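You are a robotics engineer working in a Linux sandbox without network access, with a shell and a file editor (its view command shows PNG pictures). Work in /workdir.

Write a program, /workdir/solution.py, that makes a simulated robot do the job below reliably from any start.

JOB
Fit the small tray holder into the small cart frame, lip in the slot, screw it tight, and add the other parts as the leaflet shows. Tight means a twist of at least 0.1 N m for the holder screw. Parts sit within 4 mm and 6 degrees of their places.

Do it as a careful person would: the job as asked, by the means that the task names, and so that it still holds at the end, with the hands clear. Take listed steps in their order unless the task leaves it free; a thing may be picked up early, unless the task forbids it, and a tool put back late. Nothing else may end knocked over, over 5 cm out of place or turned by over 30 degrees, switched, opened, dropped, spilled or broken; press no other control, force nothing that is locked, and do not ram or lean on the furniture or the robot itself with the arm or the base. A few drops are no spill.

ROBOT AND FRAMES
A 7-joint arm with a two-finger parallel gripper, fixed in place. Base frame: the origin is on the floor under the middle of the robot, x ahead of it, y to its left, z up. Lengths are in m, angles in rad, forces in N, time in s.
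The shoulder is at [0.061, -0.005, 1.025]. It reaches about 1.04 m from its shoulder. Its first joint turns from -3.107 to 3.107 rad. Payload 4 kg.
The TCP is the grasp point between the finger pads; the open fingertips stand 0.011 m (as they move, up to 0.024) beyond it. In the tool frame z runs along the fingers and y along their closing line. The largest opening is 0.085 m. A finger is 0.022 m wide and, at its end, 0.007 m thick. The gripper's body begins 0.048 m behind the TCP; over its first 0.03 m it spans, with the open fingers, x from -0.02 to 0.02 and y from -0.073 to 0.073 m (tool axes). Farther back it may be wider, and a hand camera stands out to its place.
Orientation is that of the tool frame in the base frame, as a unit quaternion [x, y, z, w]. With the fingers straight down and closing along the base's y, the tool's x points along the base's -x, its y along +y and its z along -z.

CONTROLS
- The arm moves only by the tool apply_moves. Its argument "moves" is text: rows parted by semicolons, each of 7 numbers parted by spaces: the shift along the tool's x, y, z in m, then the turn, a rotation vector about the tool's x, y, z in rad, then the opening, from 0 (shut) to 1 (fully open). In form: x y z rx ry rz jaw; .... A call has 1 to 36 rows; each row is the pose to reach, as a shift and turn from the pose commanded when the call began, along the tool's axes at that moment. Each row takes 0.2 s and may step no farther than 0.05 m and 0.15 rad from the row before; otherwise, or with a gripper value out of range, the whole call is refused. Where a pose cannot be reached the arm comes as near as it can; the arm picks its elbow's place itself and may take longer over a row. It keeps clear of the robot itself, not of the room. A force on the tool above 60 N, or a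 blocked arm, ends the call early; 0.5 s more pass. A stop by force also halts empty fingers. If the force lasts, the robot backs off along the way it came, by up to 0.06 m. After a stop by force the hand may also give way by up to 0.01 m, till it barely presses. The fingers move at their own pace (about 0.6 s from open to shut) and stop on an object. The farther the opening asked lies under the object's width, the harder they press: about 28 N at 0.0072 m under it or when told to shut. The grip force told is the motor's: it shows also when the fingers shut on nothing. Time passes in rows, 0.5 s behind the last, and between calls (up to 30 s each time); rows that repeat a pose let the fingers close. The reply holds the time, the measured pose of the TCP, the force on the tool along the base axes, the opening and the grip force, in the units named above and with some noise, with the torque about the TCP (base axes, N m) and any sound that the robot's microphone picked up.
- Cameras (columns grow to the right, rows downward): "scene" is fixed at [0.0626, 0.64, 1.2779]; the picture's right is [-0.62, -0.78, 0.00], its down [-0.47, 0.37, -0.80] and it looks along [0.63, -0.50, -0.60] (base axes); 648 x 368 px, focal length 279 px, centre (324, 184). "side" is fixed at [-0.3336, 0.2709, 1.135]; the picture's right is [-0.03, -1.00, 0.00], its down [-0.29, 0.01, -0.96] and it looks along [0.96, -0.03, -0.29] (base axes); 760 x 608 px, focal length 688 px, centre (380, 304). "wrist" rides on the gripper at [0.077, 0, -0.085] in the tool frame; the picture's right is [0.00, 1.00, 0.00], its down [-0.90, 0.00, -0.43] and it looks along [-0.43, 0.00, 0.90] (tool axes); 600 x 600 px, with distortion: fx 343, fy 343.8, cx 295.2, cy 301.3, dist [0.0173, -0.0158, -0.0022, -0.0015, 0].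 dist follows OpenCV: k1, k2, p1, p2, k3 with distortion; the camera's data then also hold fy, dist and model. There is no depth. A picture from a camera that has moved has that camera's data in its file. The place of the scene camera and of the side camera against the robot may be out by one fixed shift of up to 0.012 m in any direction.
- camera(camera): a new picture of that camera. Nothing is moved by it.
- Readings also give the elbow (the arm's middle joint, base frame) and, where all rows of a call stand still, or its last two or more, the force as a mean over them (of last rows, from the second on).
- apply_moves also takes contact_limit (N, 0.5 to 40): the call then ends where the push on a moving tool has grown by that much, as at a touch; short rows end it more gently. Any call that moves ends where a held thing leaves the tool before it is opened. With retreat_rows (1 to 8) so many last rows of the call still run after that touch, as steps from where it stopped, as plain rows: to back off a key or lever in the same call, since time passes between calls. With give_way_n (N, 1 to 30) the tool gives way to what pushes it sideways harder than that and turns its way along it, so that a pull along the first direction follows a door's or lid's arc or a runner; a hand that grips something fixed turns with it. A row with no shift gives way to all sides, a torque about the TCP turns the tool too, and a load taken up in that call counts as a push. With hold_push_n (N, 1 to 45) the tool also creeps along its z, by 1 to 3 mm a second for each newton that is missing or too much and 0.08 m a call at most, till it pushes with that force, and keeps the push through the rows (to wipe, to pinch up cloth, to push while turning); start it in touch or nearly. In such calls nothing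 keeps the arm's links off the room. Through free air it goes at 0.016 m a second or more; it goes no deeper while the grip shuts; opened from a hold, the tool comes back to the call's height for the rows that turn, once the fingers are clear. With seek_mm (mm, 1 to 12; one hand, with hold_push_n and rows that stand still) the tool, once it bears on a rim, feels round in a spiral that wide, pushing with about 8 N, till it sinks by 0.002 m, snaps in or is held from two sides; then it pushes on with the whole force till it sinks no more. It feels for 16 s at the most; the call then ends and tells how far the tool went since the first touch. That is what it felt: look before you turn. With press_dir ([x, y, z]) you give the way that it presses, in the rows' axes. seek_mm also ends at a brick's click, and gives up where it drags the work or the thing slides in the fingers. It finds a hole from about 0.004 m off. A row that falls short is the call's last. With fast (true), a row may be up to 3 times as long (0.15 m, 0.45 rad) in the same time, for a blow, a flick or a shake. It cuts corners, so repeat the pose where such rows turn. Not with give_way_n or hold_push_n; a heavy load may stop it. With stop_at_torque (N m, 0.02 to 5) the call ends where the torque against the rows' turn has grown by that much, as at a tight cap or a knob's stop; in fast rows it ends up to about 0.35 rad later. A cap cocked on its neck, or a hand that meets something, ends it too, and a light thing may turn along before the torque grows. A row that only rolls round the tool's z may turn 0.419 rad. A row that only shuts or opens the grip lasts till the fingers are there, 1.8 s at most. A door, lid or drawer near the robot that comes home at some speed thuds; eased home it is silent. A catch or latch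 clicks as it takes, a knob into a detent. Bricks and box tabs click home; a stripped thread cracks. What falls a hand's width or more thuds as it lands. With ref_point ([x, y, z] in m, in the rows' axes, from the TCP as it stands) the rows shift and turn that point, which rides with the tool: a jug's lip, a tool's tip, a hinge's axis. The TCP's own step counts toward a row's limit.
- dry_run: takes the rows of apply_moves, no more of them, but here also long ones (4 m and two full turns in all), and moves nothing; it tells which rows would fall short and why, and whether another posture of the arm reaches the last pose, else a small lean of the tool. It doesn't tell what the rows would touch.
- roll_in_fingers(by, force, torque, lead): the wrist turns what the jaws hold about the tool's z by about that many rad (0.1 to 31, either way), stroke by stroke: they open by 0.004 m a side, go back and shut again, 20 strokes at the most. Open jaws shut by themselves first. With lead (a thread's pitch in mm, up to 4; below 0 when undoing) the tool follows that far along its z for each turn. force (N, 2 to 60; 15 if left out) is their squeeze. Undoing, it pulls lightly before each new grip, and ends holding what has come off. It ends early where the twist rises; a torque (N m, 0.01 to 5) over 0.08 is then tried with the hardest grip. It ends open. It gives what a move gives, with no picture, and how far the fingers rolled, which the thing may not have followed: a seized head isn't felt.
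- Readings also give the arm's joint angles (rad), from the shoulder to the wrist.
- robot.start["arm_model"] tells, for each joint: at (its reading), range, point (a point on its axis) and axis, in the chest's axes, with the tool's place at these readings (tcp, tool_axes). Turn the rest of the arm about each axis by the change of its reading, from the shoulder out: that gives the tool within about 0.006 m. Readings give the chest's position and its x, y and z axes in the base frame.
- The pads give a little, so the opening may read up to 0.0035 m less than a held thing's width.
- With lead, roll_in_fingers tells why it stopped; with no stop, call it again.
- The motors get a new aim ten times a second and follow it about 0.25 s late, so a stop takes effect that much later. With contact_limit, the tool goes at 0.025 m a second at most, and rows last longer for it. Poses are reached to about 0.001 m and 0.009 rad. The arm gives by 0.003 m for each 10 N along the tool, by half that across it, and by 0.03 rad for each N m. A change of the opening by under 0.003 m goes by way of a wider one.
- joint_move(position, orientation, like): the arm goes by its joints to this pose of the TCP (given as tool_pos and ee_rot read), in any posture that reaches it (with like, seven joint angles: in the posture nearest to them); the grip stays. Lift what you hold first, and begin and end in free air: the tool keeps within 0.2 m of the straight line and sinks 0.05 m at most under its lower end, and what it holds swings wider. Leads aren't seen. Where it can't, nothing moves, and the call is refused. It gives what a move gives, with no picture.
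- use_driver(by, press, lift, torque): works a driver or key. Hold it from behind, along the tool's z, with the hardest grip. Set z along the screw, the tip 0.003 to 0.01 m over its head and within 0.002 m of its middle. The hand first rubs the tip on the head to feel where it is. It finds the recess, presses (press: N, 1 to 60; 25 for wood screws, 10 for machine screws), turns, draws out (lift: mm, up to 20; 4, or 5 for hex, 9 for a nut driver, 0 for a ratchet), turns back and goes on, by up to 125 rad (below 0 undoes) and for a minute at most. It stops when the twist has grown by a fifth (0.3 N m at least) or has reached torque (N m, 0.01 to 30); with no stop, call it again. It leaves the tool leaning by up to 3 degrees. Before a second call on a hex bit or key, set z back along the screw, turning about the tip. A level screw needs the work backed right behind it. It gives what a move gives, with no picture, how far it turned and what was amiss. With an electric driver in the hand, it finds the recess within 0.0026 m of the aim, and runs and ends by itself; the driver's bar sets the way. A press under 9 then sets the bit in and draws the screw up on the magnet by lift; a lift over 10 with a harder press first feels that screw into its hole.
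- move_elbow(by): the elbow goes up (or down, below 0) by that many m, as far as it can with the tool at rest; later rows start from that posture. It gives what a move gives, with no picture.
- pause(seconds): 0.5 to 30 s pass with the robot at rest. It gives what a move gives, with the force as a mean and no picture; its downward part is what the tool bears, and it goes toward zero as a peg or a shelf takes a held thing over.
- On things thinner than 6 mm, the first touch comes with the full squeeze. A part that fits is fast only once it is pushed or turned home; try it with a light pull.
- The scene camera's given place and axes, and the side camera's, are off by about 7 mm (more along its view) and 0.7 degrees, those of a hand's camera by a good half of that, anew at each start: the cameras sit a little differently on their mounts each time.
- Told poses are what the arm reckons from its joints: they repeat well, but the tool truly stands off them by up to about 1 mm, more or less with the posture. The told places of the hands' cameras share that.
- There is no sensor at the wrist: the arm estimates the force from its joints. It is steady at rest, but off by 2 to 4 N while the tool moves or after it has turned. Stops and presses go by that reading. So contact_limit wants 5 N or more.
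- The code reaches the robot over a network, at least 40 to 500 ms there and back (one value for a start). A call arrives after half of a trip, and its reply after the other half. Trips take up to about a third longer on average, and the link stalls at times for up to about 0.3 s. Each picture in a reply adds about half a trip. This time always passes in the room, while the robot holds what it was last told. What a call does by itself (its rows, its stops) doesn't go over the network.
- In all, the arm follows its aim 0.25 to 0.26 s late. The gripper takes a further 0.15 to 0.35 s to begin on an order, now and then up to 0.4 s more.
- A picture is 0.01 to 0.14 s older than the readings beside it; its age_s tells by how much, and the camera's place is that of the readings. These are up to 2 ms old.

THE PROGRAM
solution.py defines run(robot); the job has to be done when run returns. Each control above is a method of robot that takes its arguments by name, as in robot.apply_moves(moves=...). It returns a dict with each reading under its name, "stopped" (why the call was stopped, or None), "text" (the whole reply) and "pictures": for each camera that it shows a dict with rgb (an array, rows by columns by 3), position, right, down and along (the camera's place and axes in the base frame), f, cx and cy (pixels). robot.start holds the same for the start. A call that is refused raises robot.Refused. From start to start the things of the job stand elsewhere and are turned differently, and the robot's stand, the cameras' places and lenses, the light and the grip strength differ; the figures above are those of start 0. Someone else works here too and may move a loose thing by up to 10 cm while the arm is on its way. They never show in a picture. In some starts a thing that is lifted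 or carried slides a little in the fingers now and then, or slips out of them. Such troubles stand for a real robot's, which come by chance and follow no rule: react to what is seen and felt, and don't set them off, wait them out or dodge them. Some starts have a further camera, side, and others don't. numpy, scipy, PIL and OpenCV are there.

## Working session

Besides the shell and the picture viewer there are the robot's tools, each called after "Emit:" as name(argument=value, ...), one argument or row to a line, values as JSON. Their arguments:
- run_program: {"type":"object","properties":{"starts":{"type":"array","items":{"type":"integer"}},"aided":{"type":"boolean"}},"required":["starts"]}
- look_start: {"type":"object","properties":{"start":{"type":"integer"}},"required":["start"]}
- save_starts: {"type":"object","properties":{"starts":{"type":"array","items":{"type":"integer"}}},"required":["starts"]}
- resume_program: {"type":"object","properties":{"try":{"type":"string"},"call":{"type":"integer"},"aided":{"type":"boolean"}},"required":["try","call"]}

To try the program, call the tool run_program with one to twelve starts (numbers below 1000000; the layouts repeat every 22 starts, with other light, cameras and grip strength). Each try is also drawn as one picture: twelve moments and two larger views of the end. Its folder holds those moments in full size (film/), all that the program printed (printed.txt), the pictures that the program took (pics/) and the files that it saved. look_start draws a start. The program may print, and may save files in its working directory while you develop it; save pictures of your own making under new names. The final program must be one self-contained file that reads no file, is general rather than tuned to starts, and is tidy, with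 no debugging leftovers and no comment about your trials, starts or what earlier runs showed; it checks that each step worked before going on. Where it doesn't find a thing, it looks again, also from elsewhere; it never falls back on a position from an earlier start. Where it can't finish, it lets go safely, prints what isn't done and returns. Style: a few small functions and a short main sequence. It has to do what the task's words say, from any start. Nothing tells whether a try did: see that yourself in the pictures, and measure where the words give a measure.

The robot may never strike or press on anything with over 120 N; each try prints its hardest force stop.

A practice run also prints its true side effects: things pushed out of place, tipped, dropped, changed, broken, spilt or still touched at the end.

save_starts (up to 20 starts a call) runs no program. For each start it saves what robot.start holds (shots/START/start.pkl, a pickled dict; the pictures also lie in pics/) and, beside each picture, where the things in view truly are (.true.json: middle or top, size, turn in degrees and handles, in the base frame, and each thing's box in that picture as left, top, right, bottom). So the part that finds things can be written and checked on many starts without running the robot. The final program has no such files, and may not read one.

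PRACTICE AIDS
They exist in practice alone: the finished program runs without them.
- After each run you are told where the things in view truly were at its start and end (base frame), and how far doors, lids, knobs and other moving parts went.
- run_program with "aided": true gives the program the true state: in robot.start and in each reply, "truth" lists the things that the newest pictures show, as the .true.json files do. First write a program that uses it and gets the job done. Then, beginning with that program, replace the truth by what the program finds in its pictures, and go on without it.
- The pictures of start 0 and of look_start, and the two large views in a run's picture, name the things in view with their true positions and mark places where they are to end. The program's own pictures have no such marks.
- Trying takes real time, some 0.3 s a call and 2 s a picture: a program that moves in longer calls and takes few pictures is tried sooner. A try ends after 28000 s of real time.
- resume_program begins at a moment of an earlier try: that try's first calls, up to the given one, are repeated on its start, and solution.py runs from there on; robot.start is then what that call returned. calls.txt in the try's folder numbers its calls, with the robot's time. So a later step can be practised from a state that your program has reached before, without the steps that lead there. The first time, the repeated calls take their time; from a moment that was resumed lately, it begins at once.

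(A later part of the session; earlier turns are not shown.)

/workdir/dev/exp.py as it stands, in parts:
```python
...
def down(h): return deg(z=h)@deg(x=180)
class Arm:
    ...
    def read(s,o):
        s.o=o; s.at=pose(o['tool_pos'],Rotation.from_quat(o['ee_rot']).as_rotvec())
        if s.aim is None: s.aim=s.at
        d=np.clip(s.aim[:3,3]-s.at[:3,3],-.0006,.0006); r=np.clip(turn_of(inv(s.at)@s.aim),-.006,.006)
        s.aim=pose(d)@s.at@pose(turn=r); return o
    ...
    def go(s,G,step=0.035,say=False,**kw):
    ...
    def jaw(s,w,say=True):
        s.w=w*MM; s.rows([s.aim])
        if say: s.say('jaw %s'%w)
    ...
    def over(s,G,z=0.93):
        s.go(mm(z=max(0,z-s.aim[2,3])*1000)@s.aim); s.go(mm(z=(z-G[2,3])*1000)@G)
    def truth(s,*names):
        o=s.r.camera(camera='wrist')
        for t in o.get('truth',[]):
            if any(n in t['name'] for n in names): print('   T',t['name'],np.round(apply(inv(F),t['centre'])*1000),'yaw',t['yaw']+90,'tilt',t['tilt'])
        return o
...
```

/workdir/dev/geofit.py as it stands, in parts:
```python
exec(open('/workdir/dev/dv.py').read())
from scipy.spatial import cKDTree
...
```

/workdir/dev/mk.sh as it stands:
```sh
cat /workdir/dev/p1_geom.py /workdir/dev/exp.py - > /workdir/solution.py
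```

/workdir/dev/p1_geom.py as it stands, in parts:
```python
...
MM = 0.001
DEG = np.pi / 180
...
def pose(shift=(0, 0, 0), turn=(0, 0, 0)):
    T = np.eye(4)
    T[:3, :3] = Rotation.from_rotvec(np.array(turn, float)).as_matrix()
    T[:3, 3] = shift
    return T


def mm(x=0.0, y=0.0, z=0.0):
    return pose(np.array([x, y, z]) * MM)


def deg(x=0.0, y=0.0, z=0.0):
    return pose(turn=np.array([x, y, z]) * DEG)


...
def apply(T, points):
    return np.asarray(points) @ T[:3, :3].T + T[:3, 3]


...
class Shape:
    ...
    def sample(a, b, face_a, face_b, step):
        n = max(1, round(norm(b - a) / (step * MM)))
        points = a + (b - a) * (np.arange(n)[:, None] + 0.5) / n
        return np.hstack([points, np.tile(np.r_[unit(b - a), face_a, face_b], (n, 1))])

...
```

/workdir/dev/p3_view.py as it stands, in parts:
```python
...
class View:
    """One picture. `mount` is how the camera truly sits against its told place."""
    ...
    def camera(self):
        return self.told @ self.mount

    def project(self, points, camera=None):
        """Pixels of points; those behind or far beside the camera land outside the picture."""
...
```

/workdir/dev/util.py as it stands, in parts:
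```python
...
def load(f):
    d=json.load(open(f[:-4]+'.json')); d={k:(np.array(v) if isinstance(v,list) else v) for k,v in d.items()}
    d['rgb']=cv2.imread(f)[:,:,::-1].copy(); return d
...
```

View /workdir/runs/013_start10/film.png

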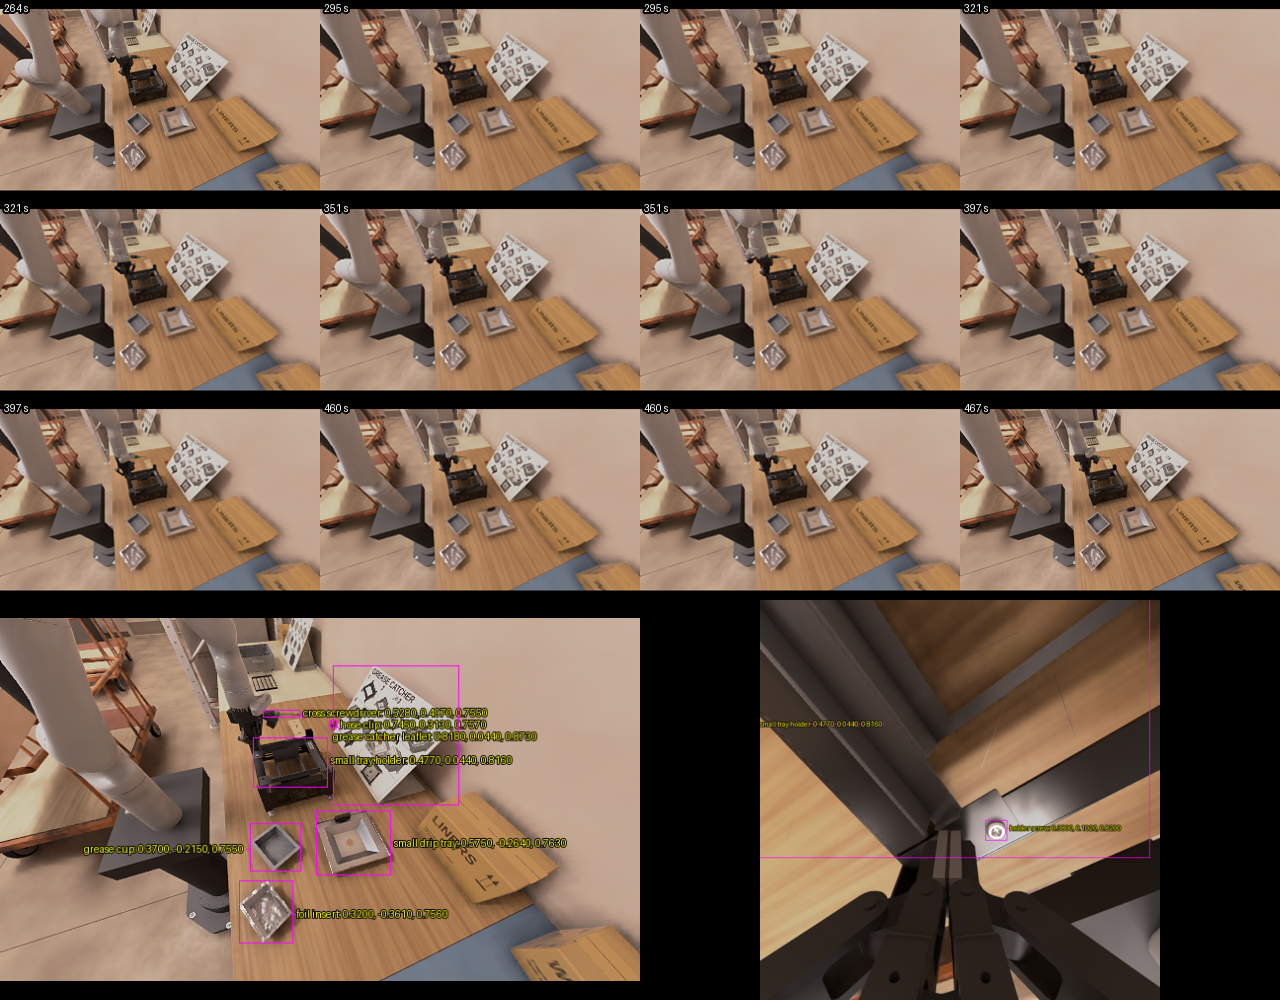

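```bash
cd /workdir; sh dev/mk.sh <<'E'
def run(robot):
    a=Arm(robot); D=mm(528,497,755)@deg(z=-18)
    for h,x,y,z,t in ((72,0,0,120,0),(72,-60,-30,60,0),(72,70,-30,40,0),(-18,-60,0,100,0),(72,0,-90,60,-30),(-108,0,30,80,0)):
        G=pose((D@mm(x,y,z))[:3,3])@down(h)@deg(y=-t); a.over(G,.9); a.go(G); a.truth('driver')
    robot.pause(seconds=.5)
E
```

```text
(no output)
```

Emit:
run_program(
  starts=[10],
  aided=true,
)

```text
start 10: the program ran to its end; ended at 39 s after 26 calls; force stops 0; side effects: none; picture: runs/014_start10/film.png
truly, at the start (base frame, m): small tray holder middle [0.406, 0.334, 0.769], turned -85.0 degrees; grease cup middle [0.37, -0.215, 0.755], turned 115.0 degrees; foil insert middle [0.32, -0.361, 0.756], turned -65.0 degrees; small drip tray middle [0.575, -0.264, 0.763], turned 178.0 degrees; drain strainer middle [0.622, 0.126, 0.754], turned 5.0 degrees; holder screw middle [0.327, 0.092, 0.751], turned 14.0 degrees; holder screw middle [0.488, 0.088, 0.751], turned 43.0 degrees; hose clip middle [0.745, 0.313, 0.757], turned 63.0 degrees; grease catcher leaflet middle [0.818, 0.044, 0.873], turned -90.0 degrees
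truly, at the end (base frame, m): small tray holder middle [0.406, 0.334, 0.769], turned -85.0 degrees; grease cup middle [0.37, -0.215, 0.755], turned 115.0 degrees; foil insert middle [0.32, -0.361, 0.756], turned -65.0 degrees; small drip tray middle [0.575, -0.264, 0.763], turned 178.0 degrees; holder screw middle [0.327, 0.092, 0.751], turned 14.0 degrees; hose clip middle [0.745, 0.313, 0.757], turned 63.0 degrees; cross screwdriver middle [0.528, 0.497, 0.755], turned -18.0 degrees; small grate middle [0.514, 0.916, 0.745], turned 0.0 degrees; small grate middle [0.346, 0.916, 0.745], turned 0.0 degrees
go err [1.3 0.1 1.3] pos [-452.9   49.2  136.3] F [-1.3, 3.2, 0.7] [-0.35, -0.6, -0.11] w 0.0851 0.2 {'clock': 6.2}
   T cross screwdriver [-453.   48.   15.] yaw 72.0 tilt 0
   T cross screwdriver [-453.   48.   15.] yaw 72.0 tilt 0
   T cross screwdriver [-453.   48.   15.] yaw 72.0 tilt 0
   T cross screwdriver [-453.   48.   15.] yaw 72.0 tilt 0
   T cross screwdriver [-453.   48.   15.] yaw 72.0 tilt 0
   T cross screwdriver [-453.   48.   15.] yaw 72.0 tilt 0
```

```bash
cd /workdir; cat dev/mont.py dev/util.py; ls runs/014_start10/pics; python3 - <<'E'
import cv2,glob,numpy as np
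fs=sorted(glob.glob('runs/014_start10/pics/*wrist.png'))[-6:]
ims=[cv2.imread(f) for f in fs]
cv2.imwrite('/tmp/a.png',np.vstack([np.hstack(ims[:3]),np.hstack(ims[3:])]))
E
```

```text
import cv2,sys,numpy as np
def mont(files,cols,out,scale=1.0):
    ims=[cv2.imread(f) if isinstance(f,str) else f for f in files]
    ims=[cv2.resize(i,None,fx=scale,fy=scale,interpolation=cv2.INTER_AREA if scale<1 else cv2.INTER_CUBIC) for i in ims]
    h=max(i.shape[0] for i in ims);w=max(i.shape[1] for i in ims)
    rows=(len(ims)+cols-1)//cols
    M=np.zeros((rows*h,cols*w,3),np.uint8)
    for k,i in enumerate(ims):
        M[k//cols*h:k//cols*h+i.shape[0],k%cols*w:k%cols*w+i.shape[1]]=i
    cv2.imwrite(out,M)
if __name__=='__main__':
    mont(sys.argv[4:],int(sys.argv[2]),sys.argv[1],float(sys.argv[3]))
import cv2,json,numpy as np,glob
def load(f):
    d=json.load(open(f[:-4]+'.json')); d={k:(np.array(v) if isinstance(v,list) else v) for k,v in d.items()}
    d['rgb']=cv2.imread(f)[:,:,::-1].copy(); return d
def KD(c):
    return np.array([[c['f'],0,c['cx']],[0,c.get('fy',c['f']),c['cy']],[0,0,1.]]),np.array(c.get('dist',np.zeros(5)),float)
def RC(c): return np.stack([c['right'],c['down'],c['along']])
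def proj(c,P):
    P=np.asarray(P,float); q=(P-c['position'])@RC(c).T; K,D=KD(c)
    z=np.maximum(q[...,2],1e-4); x=np.clip(q[...,0]/z,-1.6,1.6);y=np.clip(q[...,1]/z,-1.6,1.6);r=x*x+y*y;g=1+D[0]*r+D[1]*r*r
    xd=x*g+2*D[2]*x*y+D[3]*(r+2*x*x);yd=y*g+D[2]*(r+2*y*y)+2*D[3]*x*y
    return np.stack([K[0,0]*xd+K[0,2],K[1,1]*yd+K[1,2]],-1)
def ray(c,uv):
    K,D=KD(c); n=cv2.undistortPoints(np.array(uv,float).reshape(-1,1,2),K,D).reshape(-1,2)
    return np.c_[n,np.ones(len(n))]@RC(c)
def onz(c,uv,z):
    d=ray(c,uv); return c['position']+d*((z-c['position'][2])/d[:,2])[:,None]
def rect(c,o,ex,ey,w,h,res):
    u,v=np.meshgrid((np.arange(int(w/res))+.5)*res-w/2,(np.arange(int(h/res))+.5)*res-h/2)
    P=np.array(o)+u[...,None]*np.array(ex)+v[...,None]*np.array(ey); m=proj(c,P).astype(np.float32)
    return cv2.remap(c['rgb'],m[...,0],m[...,1],cv2.INTER_CUBIC),m
def tri(cs,uvs):
    A=np.zeros((3,3));b=np.zeros(3)
    for c,uv in zip(cs,uvs):
        d=ray(c,uv)[0];d/=np.linalg.norm(d);M=np.eye(3)-np.outer(d,d);A+=M;b+=M@c['position']
    P=np.linalg.solve(A,b); return P,[np.round(proj(c,P)-uv,1) for c,uv in zip(cs,uvs)]
def save(f,rgb): cv2.imwrite(f,np.ascontiguousarray(rgb[:,:,::-1]) if rgb.ndim==3 else rgb)
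def gam(i,g=0.6): return (255*(i/255.)**g).astype(np.uint8)
000_scene.json
000_scene.png
000_side.json
000_side.png
000_wrist.json
000_wrist.png
005_wrist.json
005_wrist.png
009_wrist.json
009_wrist.png
014_wrist.json
014_wrist.png
019_wrist.json
019_wrist.png
024_wrist.json
024_wrist.png
030_wrist.json
030_wrist.png
```

View /tmp/a.png

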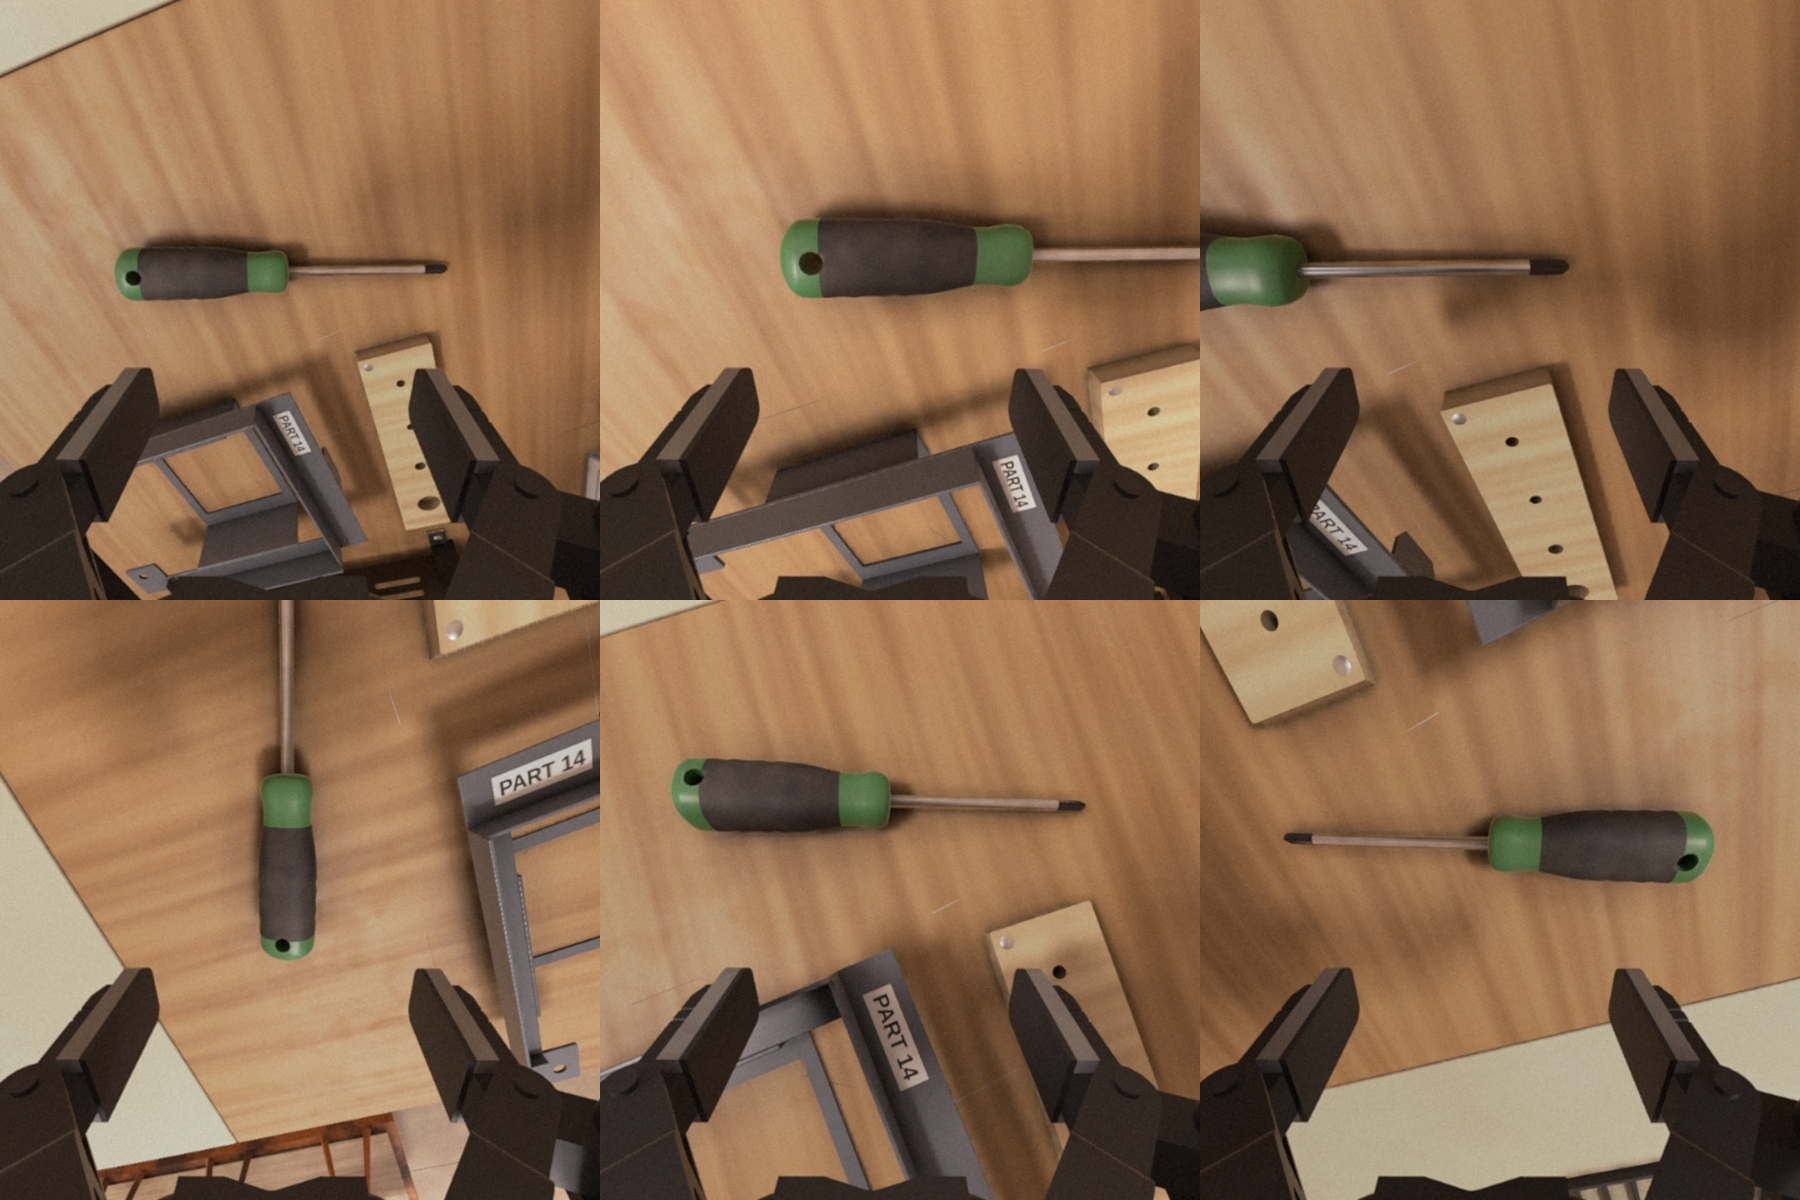

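```bash
cd /workdir; cat > /tmp/t.py <<'E'
exec(open('/workdir/dev/dv.py').read())
M=pose(np.array([3.56,-0.22,4.38])*MM,np.array([0.46,0.12,-0.21])*DEG)
V=[View(load(f),M) for f in sorted(glob.glob('runs/014_start10/pics/*wrist.png'))[1:]]
D=mm(528,497,755)@deg(z=-18)
u,v=np.meshgrid(np.arange(-110,110,1/6),np.arange(-20,20,1/6))
P=apply(D,np.stack([u,v,0*u],-1)*MM); ims=[]
for w in (V[0],V[1],V[2],V[5]):
    im=sample(w.rgb,w.project(P))[:,:,::-1].copy()
    for x in range(-110,110,10): cv2.line(im,((x+110)*6,0),((x+110)*6,240 if x%50==0 else 12),(255,255,255),1); cv2.putText(im,str(x),((x+110)*6+2,22),0,.35,(255,255,255))
    for y in (-15,0,15): im[(y+20)*6,::6]=255
    ims.append(im)
cv2.imwrite('/tmp/a.png',np.vstack(ims))
E
python3 /tmp/t.py
sh dev/mk.sh <<'E'
def run(robot):
    import pickle
    a=Arm(robot); T=list(robot.start['truth']); a.jaw(0,False); print('grip',a.o['gripper_force']); a.w=.085
    for z,r,t in ((-85,.40,20),(-45,.42,15),(0,.42,15),(45,.42,15),(85,.40,20)):
        G=mm(61,-5,0)@deg(z=z)@mm(r*1000,0,1150)@down(0)@deg(y=t); a.go(G,.045); T+=robot.camera(camera='wrist')['truth']
    pickle.dump(T,open('truth.pkl','wb'))
E
```

```text
(no output)
```

View /tmp/a.png

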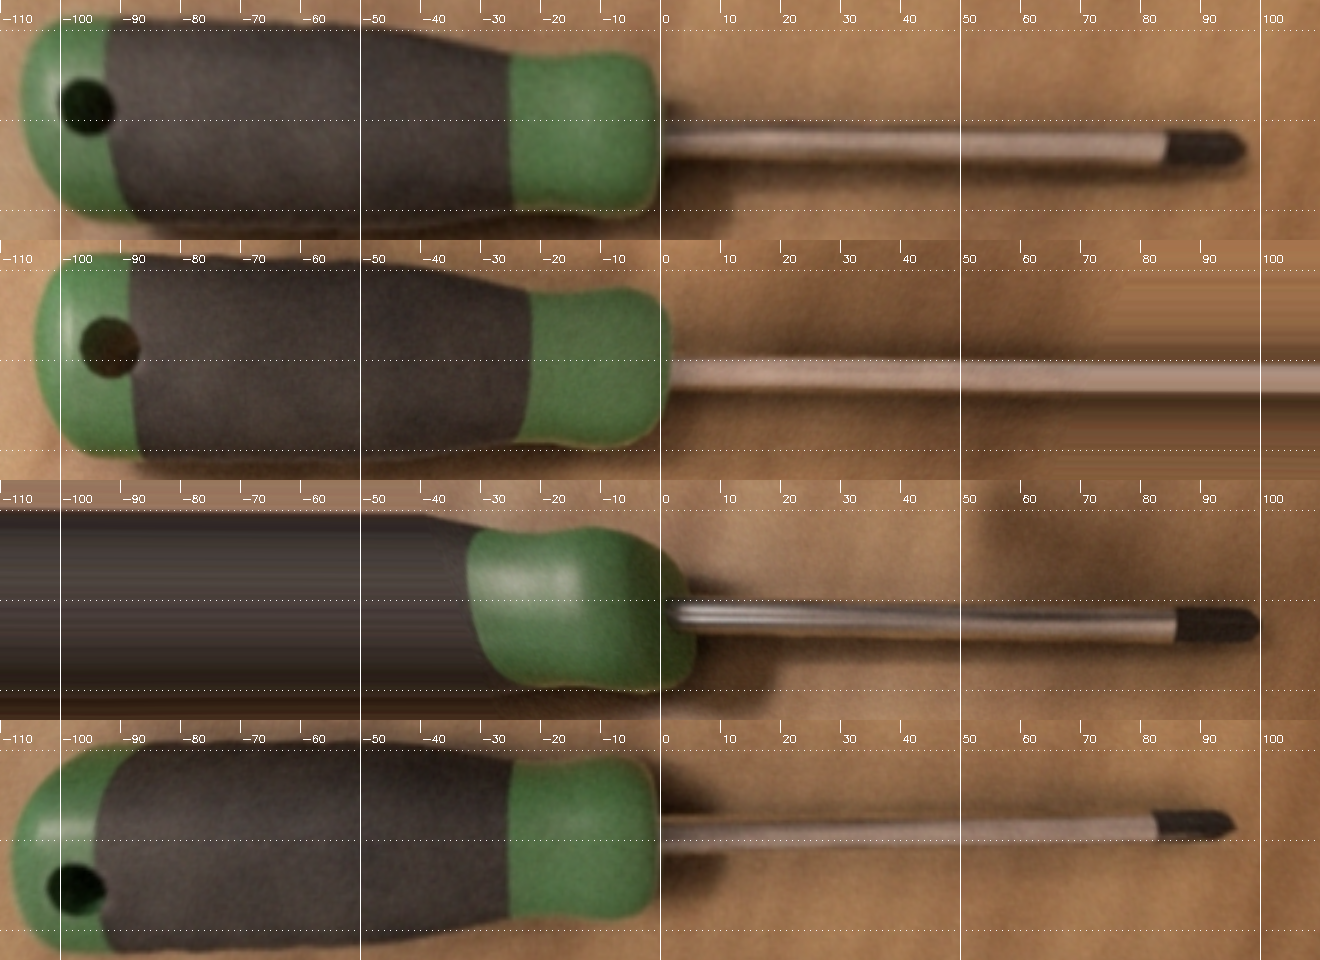

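Emit:
run_program(
  starts=[0,1,2,3,4,5,6,7,8,9,10],
  aided=true,
)

```text
start 0: the program ran to its end; ended at 19 s after 11 calls; force stops 0; side effects: none; picture: runs/015_start0/film.png
truly, at the start (base frame, m): small tray holder middle [0.283, 0.402, 0.769], turned -38.0 degrees; grease cup middle [0.605, 0.047, 0.755], turned 129.0 degrees; foil insert middle [0.787, -0.012, 0.756], turned 98.0 degrees; small drip tray middle [0.757, 0.229, 0.763], turned 154.0 degrees; drain strainer middle [0.521, 0.264, 0.754], turned -140.0 degrees; holder screw middle [0.598, 0.487, 0.751], turned 141.0 degrees; holder screw middle [0.592, 0.34, 0.751], turned -101.0 degrees; hose clip middle [0.468, 0.613, 0.757], turned 4.0 degrees
truly, at the end (base frame, m): small tray holder middle [0.283, 0.402, 0.769], turned -38.0 degrees; grease cup middle [0.605, 0.047, 0.755], turned 129.0 degrees; foil insert middle [0.787, -0.012, 0.756], turned 98.0 degrees; small drip tray middle [0.757, 0.229, 0.763], turned 154.0 degrees; drain strainer middle [0.521, 0.264, 0.754], turned -140.0 degrees; holder screw middle [0.598, 0.487, 0.751], turned 141.0 degrees; holder screw middle [0.592, 0.34, 0.751], turned -101.0 degrees; hose clip middle [0.468, 0.613, 0.757], turned 4.0 degrees
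grip 22.7
go err [-0.6 -1.5  0.5] pos [ 50.7   0.5 410.5] F [-1.2, -2.4, -1.5] [0.4, -0.22, 0.13] w 0.0852 0.1 {'clock': 12.7}
go err [1.1 1.3 0.2] pos [-350.4 -383.1  410.2] F [1.1, -2.4, -0.4] [0.51, 0.1, 0.06] w 0.0852 0.0 {'clock': 18.9}

start 1: the program ran to its end; ended at 27 s after 12 calls; force stops 0; side effects: none; picture: runs/015_start1/film.png
truly, at the start (base frame, m): small tray holder middle [0.482, 0.229, 0.769], turned 92.0 degrees; grease cup middle [0.456, -0.266, 0.755], turned 25.0 degrees; foil insert middle [0.507, -0.518, 0.756], turned 20.0 degrees; small drip tray middle [0.725, -0.398, 0.763], turned -104.0 degrees; drain strainer middle [0.675, 0.372, 0.754], turned -57.0 degrees; holder screw middle [0.511, 0.08, 0.751], turned 129.0 degrees; holder screw middle [0.631, 0.014, 0.751], turned -120.0 degrees; hose clip middle [0.652, -0.021, 0.757], turned -89.0 degrees
truly, at the end (base frame, m): small tray holder middle [0.482, 0.229, 0.769], turned 92.0 degrees; grease cup middle [0.456, -0.266, 0.755], turned 25.0 degrees; foil insert middle [0.507, -0.518, 0.756], turned 20.0 degrees; small drip tray middle [0.725, -0.398, 0.763], turned -104.0 degrees; drain strainer middle [0.675, 0.372, 0.754], turned -57.0 degrees; hose clip middle [0.652, -0.021, 0.757], turned -89.0 degrees
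grip 24.0
go err [ 1.5 -1.  -0.3] pos [-246.7 -120.5  409.7] F [5.4, -0.5, -0.1] [-0.06, 0.04, -0.46] w 0.0851 0.0 {'clock': 23.0}

start 2: the program ran to its end; ended at 21 s after 12 calls; force stops 0; side effects: none; picture: runs/015_start2/film.png
truly, at the start (base frame, m): small tray holder middle [0.331, 0.285, 0.769], turned -41.0 degrees; grease cup middle [0.521, 0.148, 0.755], turned 139.0 degrees; foil insert middle [0.802, -0.247, 0.756], turned -121.0 degrees; small drip tray middle [0.779, -0.035, 0.763], turned -48.0 degrees; drain strainer middle [0.655, 0.148, 0.754], turned 74.0 degrees; holder screw middle [0.506, 0.255, 0.751], turned 135.0 degrees; holder screw middle [0.514, 0.289, 0.751], turned -80.0 degrees; hose clip middle [0.417, 0.392, 0.749], turned 66.0 degrees
truly, at the end (base frame, m): small tray holder middle [0.331, 0.285, 0.769], turned -41.0 degrees; grease cup middle [0.521, 0.148, 0.755], turned 139.0 degrees; foil insert middle [0.802, -0.247, 0.756], turned -121.0 degrees; small drip tray middle [0.779, -0.035, 0.763], turned -48.0 degrees; drain strainer middle [0.655, 0.148, 0.754], turned 74.0 degrees; holder screw middle [0.506, 0.255, 0.751], turned 135.0 degrees; holder screw middle [0.514, 0.289, 0.751], turned -80.0 degrees; hose clip middle [0.417, 0.392, 0.749], turned 66.0 degrees; cross screwdriver middle [0.222, 0.392, 0.755], turned 50.0 degrees
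grip 31.4

start 3: the program ran to its end; ended at 22 s after 11 calls; force stops 0; side effects: none; picture: runs/015_start3/film.png
truly, at the start (base frame, m): small tray holder middle [0.48, -0.155, 0.769], turned -130.0 degrees; grease cup middle [0.086, -0.446, 0.755], turned 150.0 degrees; foil insert middle [-0.016, -0.617, 0.756], turned 131.0 degrees; small drip tray middle [0.224, -0.612, 0.763], turned 139.0 degrees; drain strainer middle [0.224, -0.287, 0.754], turned 119.0 degrees; holder screw middle [0.418, -0.379, 0.751], turned 159.0 degrees; holder screw middle [0.804, -0.347, 0.751], turned 142.0 degrees; hose clip middle [0.326, -0.354, 0.757], turned 76.0 degrees
truly, at the end (base frame, m): small tray holder middle [0.48, -0.155, 0.769], turned -130.0 degrees; grease cup middle [0.086, -0.446, 0.755], turned 150.0 degrees; foil insert middle [-0.016, -0.617, 0.756], turned 131.0 degrees; small drip tray middle [0.224, -0.612, 0.763], turned 139.0 degrees; drain strainer middle [0.224, -0.287, 0.754], turned 119.0 degrees; holder screw middle [0.418, -0.379, 0.751], turned 159.0 degrees; holder screw middle [0.804, -0.347, 0.751], turned 142.0 degrees; hose clip middle [0.326, -0.354, 0.757], turned 76.0 degrees
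grip 29.1

start 4: the program ran to its end; ended at 23 s after 12 calls; force stops 0; side effects: none; picture: runs/015_start4/film.png
truly, at the start (base frame, m): small tray holder middle [0.573, 0.07, 0.769], turned -89.0 degrees; grease cup middle [0.461, -0.251, 0.755], turned -79.0 degrees; foil insert middle [0.519, -0.562, 0.756], turned -109.0 degrees; small drip tray middle [0.699, -0.527, 0.763], turned -87.0 degrees; drain strainer middle [0.478, -0.063, 0.754], turned -55.0 degrees; holder screw middle [0.794, -0.074, 0.751], turned 134.0 degrees; holder screw middle [0.707, 0.203, 0.751], turned 43.0 degrees; hose clip middle [0.577, -0.222, 0.757], turned -122.0 degrees; cross screwdriver middle [0.528, 0.242, 0.755], turned 2.0 degrees
truly, at the end (base frame, m): small tray holder middle [0.573, 0.07, 0.769], turned -89.0 degrees; grease cup middle [0.461, -0.251, 0.755], turned -79.0 degrees; foil insert middle [0.519, -0.562, 0.756], turned -109.0 degrees; small drip tray middle [0.699, -0.527, 0.763], turned -87.0 degrees; drain strainer middle [0.478, -0.063, 0.754], turned -55.0 degrees; holder screw middle [0.794, -0.074, 0.751], turned 134.0 degrees; holder screw middle [0.707, 0.203, 0.751], turned 43.0 degrees; hose clip middle [0.577, -0.222, 0.757], turned -122.0 degrees
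grip 27.3
go err [155.5 256.2 -27.7] pos [ 191.7 -228.4  382.3] F [4.0, -3.2, 1.3] [0.37, 0.71, 0.07] w 0.0853 0.2 {'clock': 8.0, 'out of reach, approached as far as the arm can': "row 2 (row 2: the arm would meet the robot's body; short by 0.022 m and 0.14 rad)"}
go err [ 2.1  0.7 -1.3] pos [ 345.6 -119.6  408.7] F [2.2, -3.1, 1.1] [0.32, 0.4, -0.01] w 0.0853 0.1 {'clock': 11.4}
go err [-2.1  1.9 -0.1] pos [ 47.3  -1.  409.9] F [4.2, -2.9, 1.6] [0.3, 0.77, 0.07] w 0.0853 0.1 {'clock': 15.2}
go err [-1.7 -0.6  1.3] pos [-247.1 -123.7  411.3] F [3.9, -2.2, 1.2] [0.23, 0.7, 0.2] w 0.0853 0.0 {'clock': 19.3}
go err [-1.3 -1.4  0.6] pos [-347.7 -385.5  410.6] F [3.0, -1.4, 1.8] [0.19, 0.56, 0.07] w 0.0853 0.0 {'clock': 22.1}

start 5: the program ran to its end; ended at 16 s after 11 calls; force stops 0; side effects: none; picture: runs/015_start5/film.png
truly, at the start (base frame, m): small tray holder middle [0.482, 0.101, 0.769], turned -166.0 degrees; grease cup middle [0.396, -0.292, 0.755], turned 109.0 degrees; foil insert middle [0.439, -0.527, 0.756], turned -156.0 degrees; small drip tray middle [0.638, -0.425, 0.763], turned -134.0 degrees; drain strainer middle [0.744, -0.053, 0.754], turned 73.0 degrees; holder screw middle [0.575, -0.224, 0.751], turned 175.0 degrees; hose clip middle [0.733, -0.171, 0.757], turned 101.0 degrees
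truly, at the end (base frame, m): small tray holder middle [0.482, 0.101, 0.769], turned -166.0 degrees; grease cup middle [0.396, -0.292, 0.755], turned 109.0 degrees; foil insert middle [0.439, -0.527, 0.756], turned -156.0 degrees; small drip tray middle [0.638, -0.425, 0.763], turned -134.0 degrees; drain strainer middle [0.744, -0.053, 0.754], turned 73.0 degrees; holder screw middle [0.575, -0.224, 0.751], turned 175.0 degrees; hose clip middle [0.733, -0.171, 0.757], turned 101.0 degrees
grip 24.6

start 6: the program ran to its end; ended at 23 s after 12 calls; force stops 0; side effects: none; picture: runs/015_start6/film.png
truly, at the start (base frame, m): small tray holder middle [0.446, 0.131, 0.769], turned -93.0 degrees; grease cup middle [0.512, -0.182, 0.755], turned 147.0 degrees; foil insert middle [0.394, -0.623, 0.756], turned -63.0 degrees; small drip tray middle [0.58, -0.512, 0.763], turned 9.0 degrees; drain strainer middle [0.719, 0.171, 0.754], turned -150.0 degrees; holder screw middle [0.721, 0.243, 0.751], turned -109.0 degrees; hose clip middle [0.678, -0.012, 0.757], turned 158.0 degrees; cross screwdriver middle [0.487, 0.283, 0.755], turned 7.0 degrees
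truly, at the end (base frame, m): small tray holder middle [0.446, 0.131, 0.769], turned -93.0 degrees; grease cup middle [0.512, -0.182, 0.755], turned 147.0 degrees; foil insert middle [0.394, -0.623, 0.756], turned -63.0 degrees; small drip tray middle [0.58, -0.512, 0.763], turned 9.0 degrees; drain strainer middle [0.719, 0.171, 0.754], turned -150.0 degrees; holder screw middle [0.721, 0.243, 0.751], turned -109.0 degrees; hose clip middle [0.678, -0.012, 0.757], turned 158.0 degrees
grip 21.9

start 7: the program ran to its end; ended at 17 s after 11 calls; force stops 0; side effects: none; picture: runs/015_start7/film.png
truly, at the start (base frame, m): small tray holder middle [0.337, -0.144, 0.769], turned -87.0 degrees; grease cup middle [0.303, -0.65, 0.755], turned 65.0 degrees; foil insert middle [0.304, -0.828, 0.756], turned 102.0 degrees; small drip tray middle [0.532, -0.684, 0.763], turned 55.0 degrees; drain strainer middle [0.393, -0.465, 0.754], turned 7.0 degrees; holder screw middle [0.513, -0.405, 0.751], turned 123.0 degrees; holder screw middle [0.604, 0.032, 0.751], turned -74.0 degrees; hose clip middle [0.358, -0.361, 0.757], turned -158.0 degrees
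truly, at the end (base frame, m): small tray holder middle [0.337, -0.144, 0.769], turned -87.0 degrees; grease cup middle [0.303, -0.65, 0.755], turned 65.0 degrees; foil insert middle [0.304, -0.828, 0.756], turned 102.0 degrees; small drip tray middle [0.532, -0.684, 0.763], turned 55.0 degrees; drain strainer middle [0.393, -0.465, 0.754], turned 7.0 degrees; holder screw middle [0.604, 0.032, 0.751], turned -74.0 degrees; hose clip middle [0.358, -0.361, 0.757], turned -158.0 degrees
grip 23.6

start 8: the program ran to its end; ended at 24 s after 12 calls; force stops 0; side effects: none; picture: runs/015_start8/film.png
truly, at the start (base frame, m): small tray holder middle [0.126, 0.472, 0.769], turned 70.0 degrees; grease cup middle [0.339, 0.337, 0.755], turned 150.0 degrees; foil insert middle [0.447, 0.098, 0.756], turned -152.0 degrees; small drip tray middle [0.627, 0.177, 0.763], turned 117.0 degrees; drain strainer middle [0.207, 0.787, 0.754], turned -117.0 degrees; holder screw middle [0.395, 0.423, 0.751], turned 65.0 degrees; holder screw middle [0.351, 0.447, 0.751], turned 25.0 degrees; hose clip middle [0.318, 0.666, 0.749], turned 73.0 degrees; grease catcher leaflet middle [0.604, 0.586, 0.873], turned -51.0 degrees
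truly, at the end (base frame, m): small tray holder middle [0.126, 0.472, 0.769], turned 70.0 degrees; grease cup middle [0.339, 0.337, 0.755], turned 150.0 degrees; foil insert middle [0.447, 0.098, 0.756], turned -152.0 degrees; small drip tray middle [0.627, 0.177, 0.763], turned 117.0 degrees; drain strainer middle [0.207, 0.787, 0.754], turned -117.0 degrees; holder screw middle [0.395, 0.423, 0.751], turned 65.0 degrees; holder screw middle [0.351, 0.447, 0.751], turned 25.0 degrees; hose clip middle [0.318, 0.666, 0.749], turned 73.0 degrees
grip 35.6

start 9: the program ran to its end; ended at 16 s after 11 calls; force stops 0; side effects: none; picture: runs/015_start9/film.png
truly, at the start (base frame, m): small tray holder middle [0.395, 0.023, 0.769], turned -90.0 degrees; grease cup middle [0.337, -0.465, 0.755], turned -168.0 degrees; foil insert middle [0.422, -0.684, 0.756], turned -38.0 degrees; small drip tray middle [0.557, -0.435, 0.763], turned -22.0 degrees; drain strainer middle [0.546, 0.238, 0.754], turned -71.0 degrees; holder screw middle [0.5, -0.29, 0.751], turned -144.0 degrees; hose clip middle [0.517, -0.228, 0.757], turned -58.0 degrees; grease catcher leaflet middle [0.788, -0.278, 0.873], turned -91.0 degrees
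truly, at the end (base frame, m): small tray holder middle [0.395, 0.023, 0.769], turned -90.0 degrees; grease cup middle [0.337, -0.465, 0.755], turned -168.0 degrees; foil insert middle [0.422, -0.684, 0.756], turned -38.0 degrees; small drip tray middle [0.557, -0.435, 0.763], turned -22.0 degrees; drain strainer middle [0.546, 0.238, 0.754], turned -71.0 degrees; holder screw middle [0.5, -0.29, 0.751], turned -144.0 degrees; hose clip middle [0.517, -0.228, 0.757], turned -58.0 degrees
grip 32.2

start 10: the program ran to its end; ended at 23 s after 12 calls; force stops 0; side effects: none; picture: runs/015_start10/film.png
truly, at the start (base frame, m): small tray holder middle [0.406, 0.334, 0.769], turned -85.0 degrees; grease cup middle [0.37, -0.215, 0.755], turned 115.0 degrees; foil insert middle [0.32, -0.361, 0.756], turned -65.0 degrees; small drip tray middle [0.575, -0.264, 0.763], turned 178.0 degrees; drain strainer middle [0.622, 0.126, 0.754], turned 5.0 degrees; holder screw middle [0.327, 0.092, 0.751], turned 14.0 degrees; holder screw middle [0.488, 0.088, 0.751], turned 43.0 degrees; hose clip middle [0.745, 0.313, 0.757], turned 63.0 degrees; grease catcher leaflet middle [0.818, 0.044, 0.873], turned -90.0 degrees
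truly, at the end (base frame, m): small tray holder middle [0.406, 0.334, 0.769], turned -85.0 degrees; grease cup middle [0.37, -0.215, 0.755], turned 115.0 degrees; foil insert middle [0.32, -0.361, 0.756], turned -65.0 degrees; small drip tray middle [0.575, -0.264, 0.763], turned 178.0 degrees; holder screw middle [0.327, 0.092, 0.751], turned 14.0 degrees; holder screw middle [0.488, 0.088, 0.751], turned 43.0 degrees; hose clip middle [0.745, 0.313, 0.757], turned 63.0 degrees
grip 20.5
go err [-0.1  1.2 -0.9] pos [ 48.    1.  409.1] F [1.9, 5.2, -0.6] [-0.61, -0.23, -0.26] w 0.0851 0.0 {'clock': 16.6}
```

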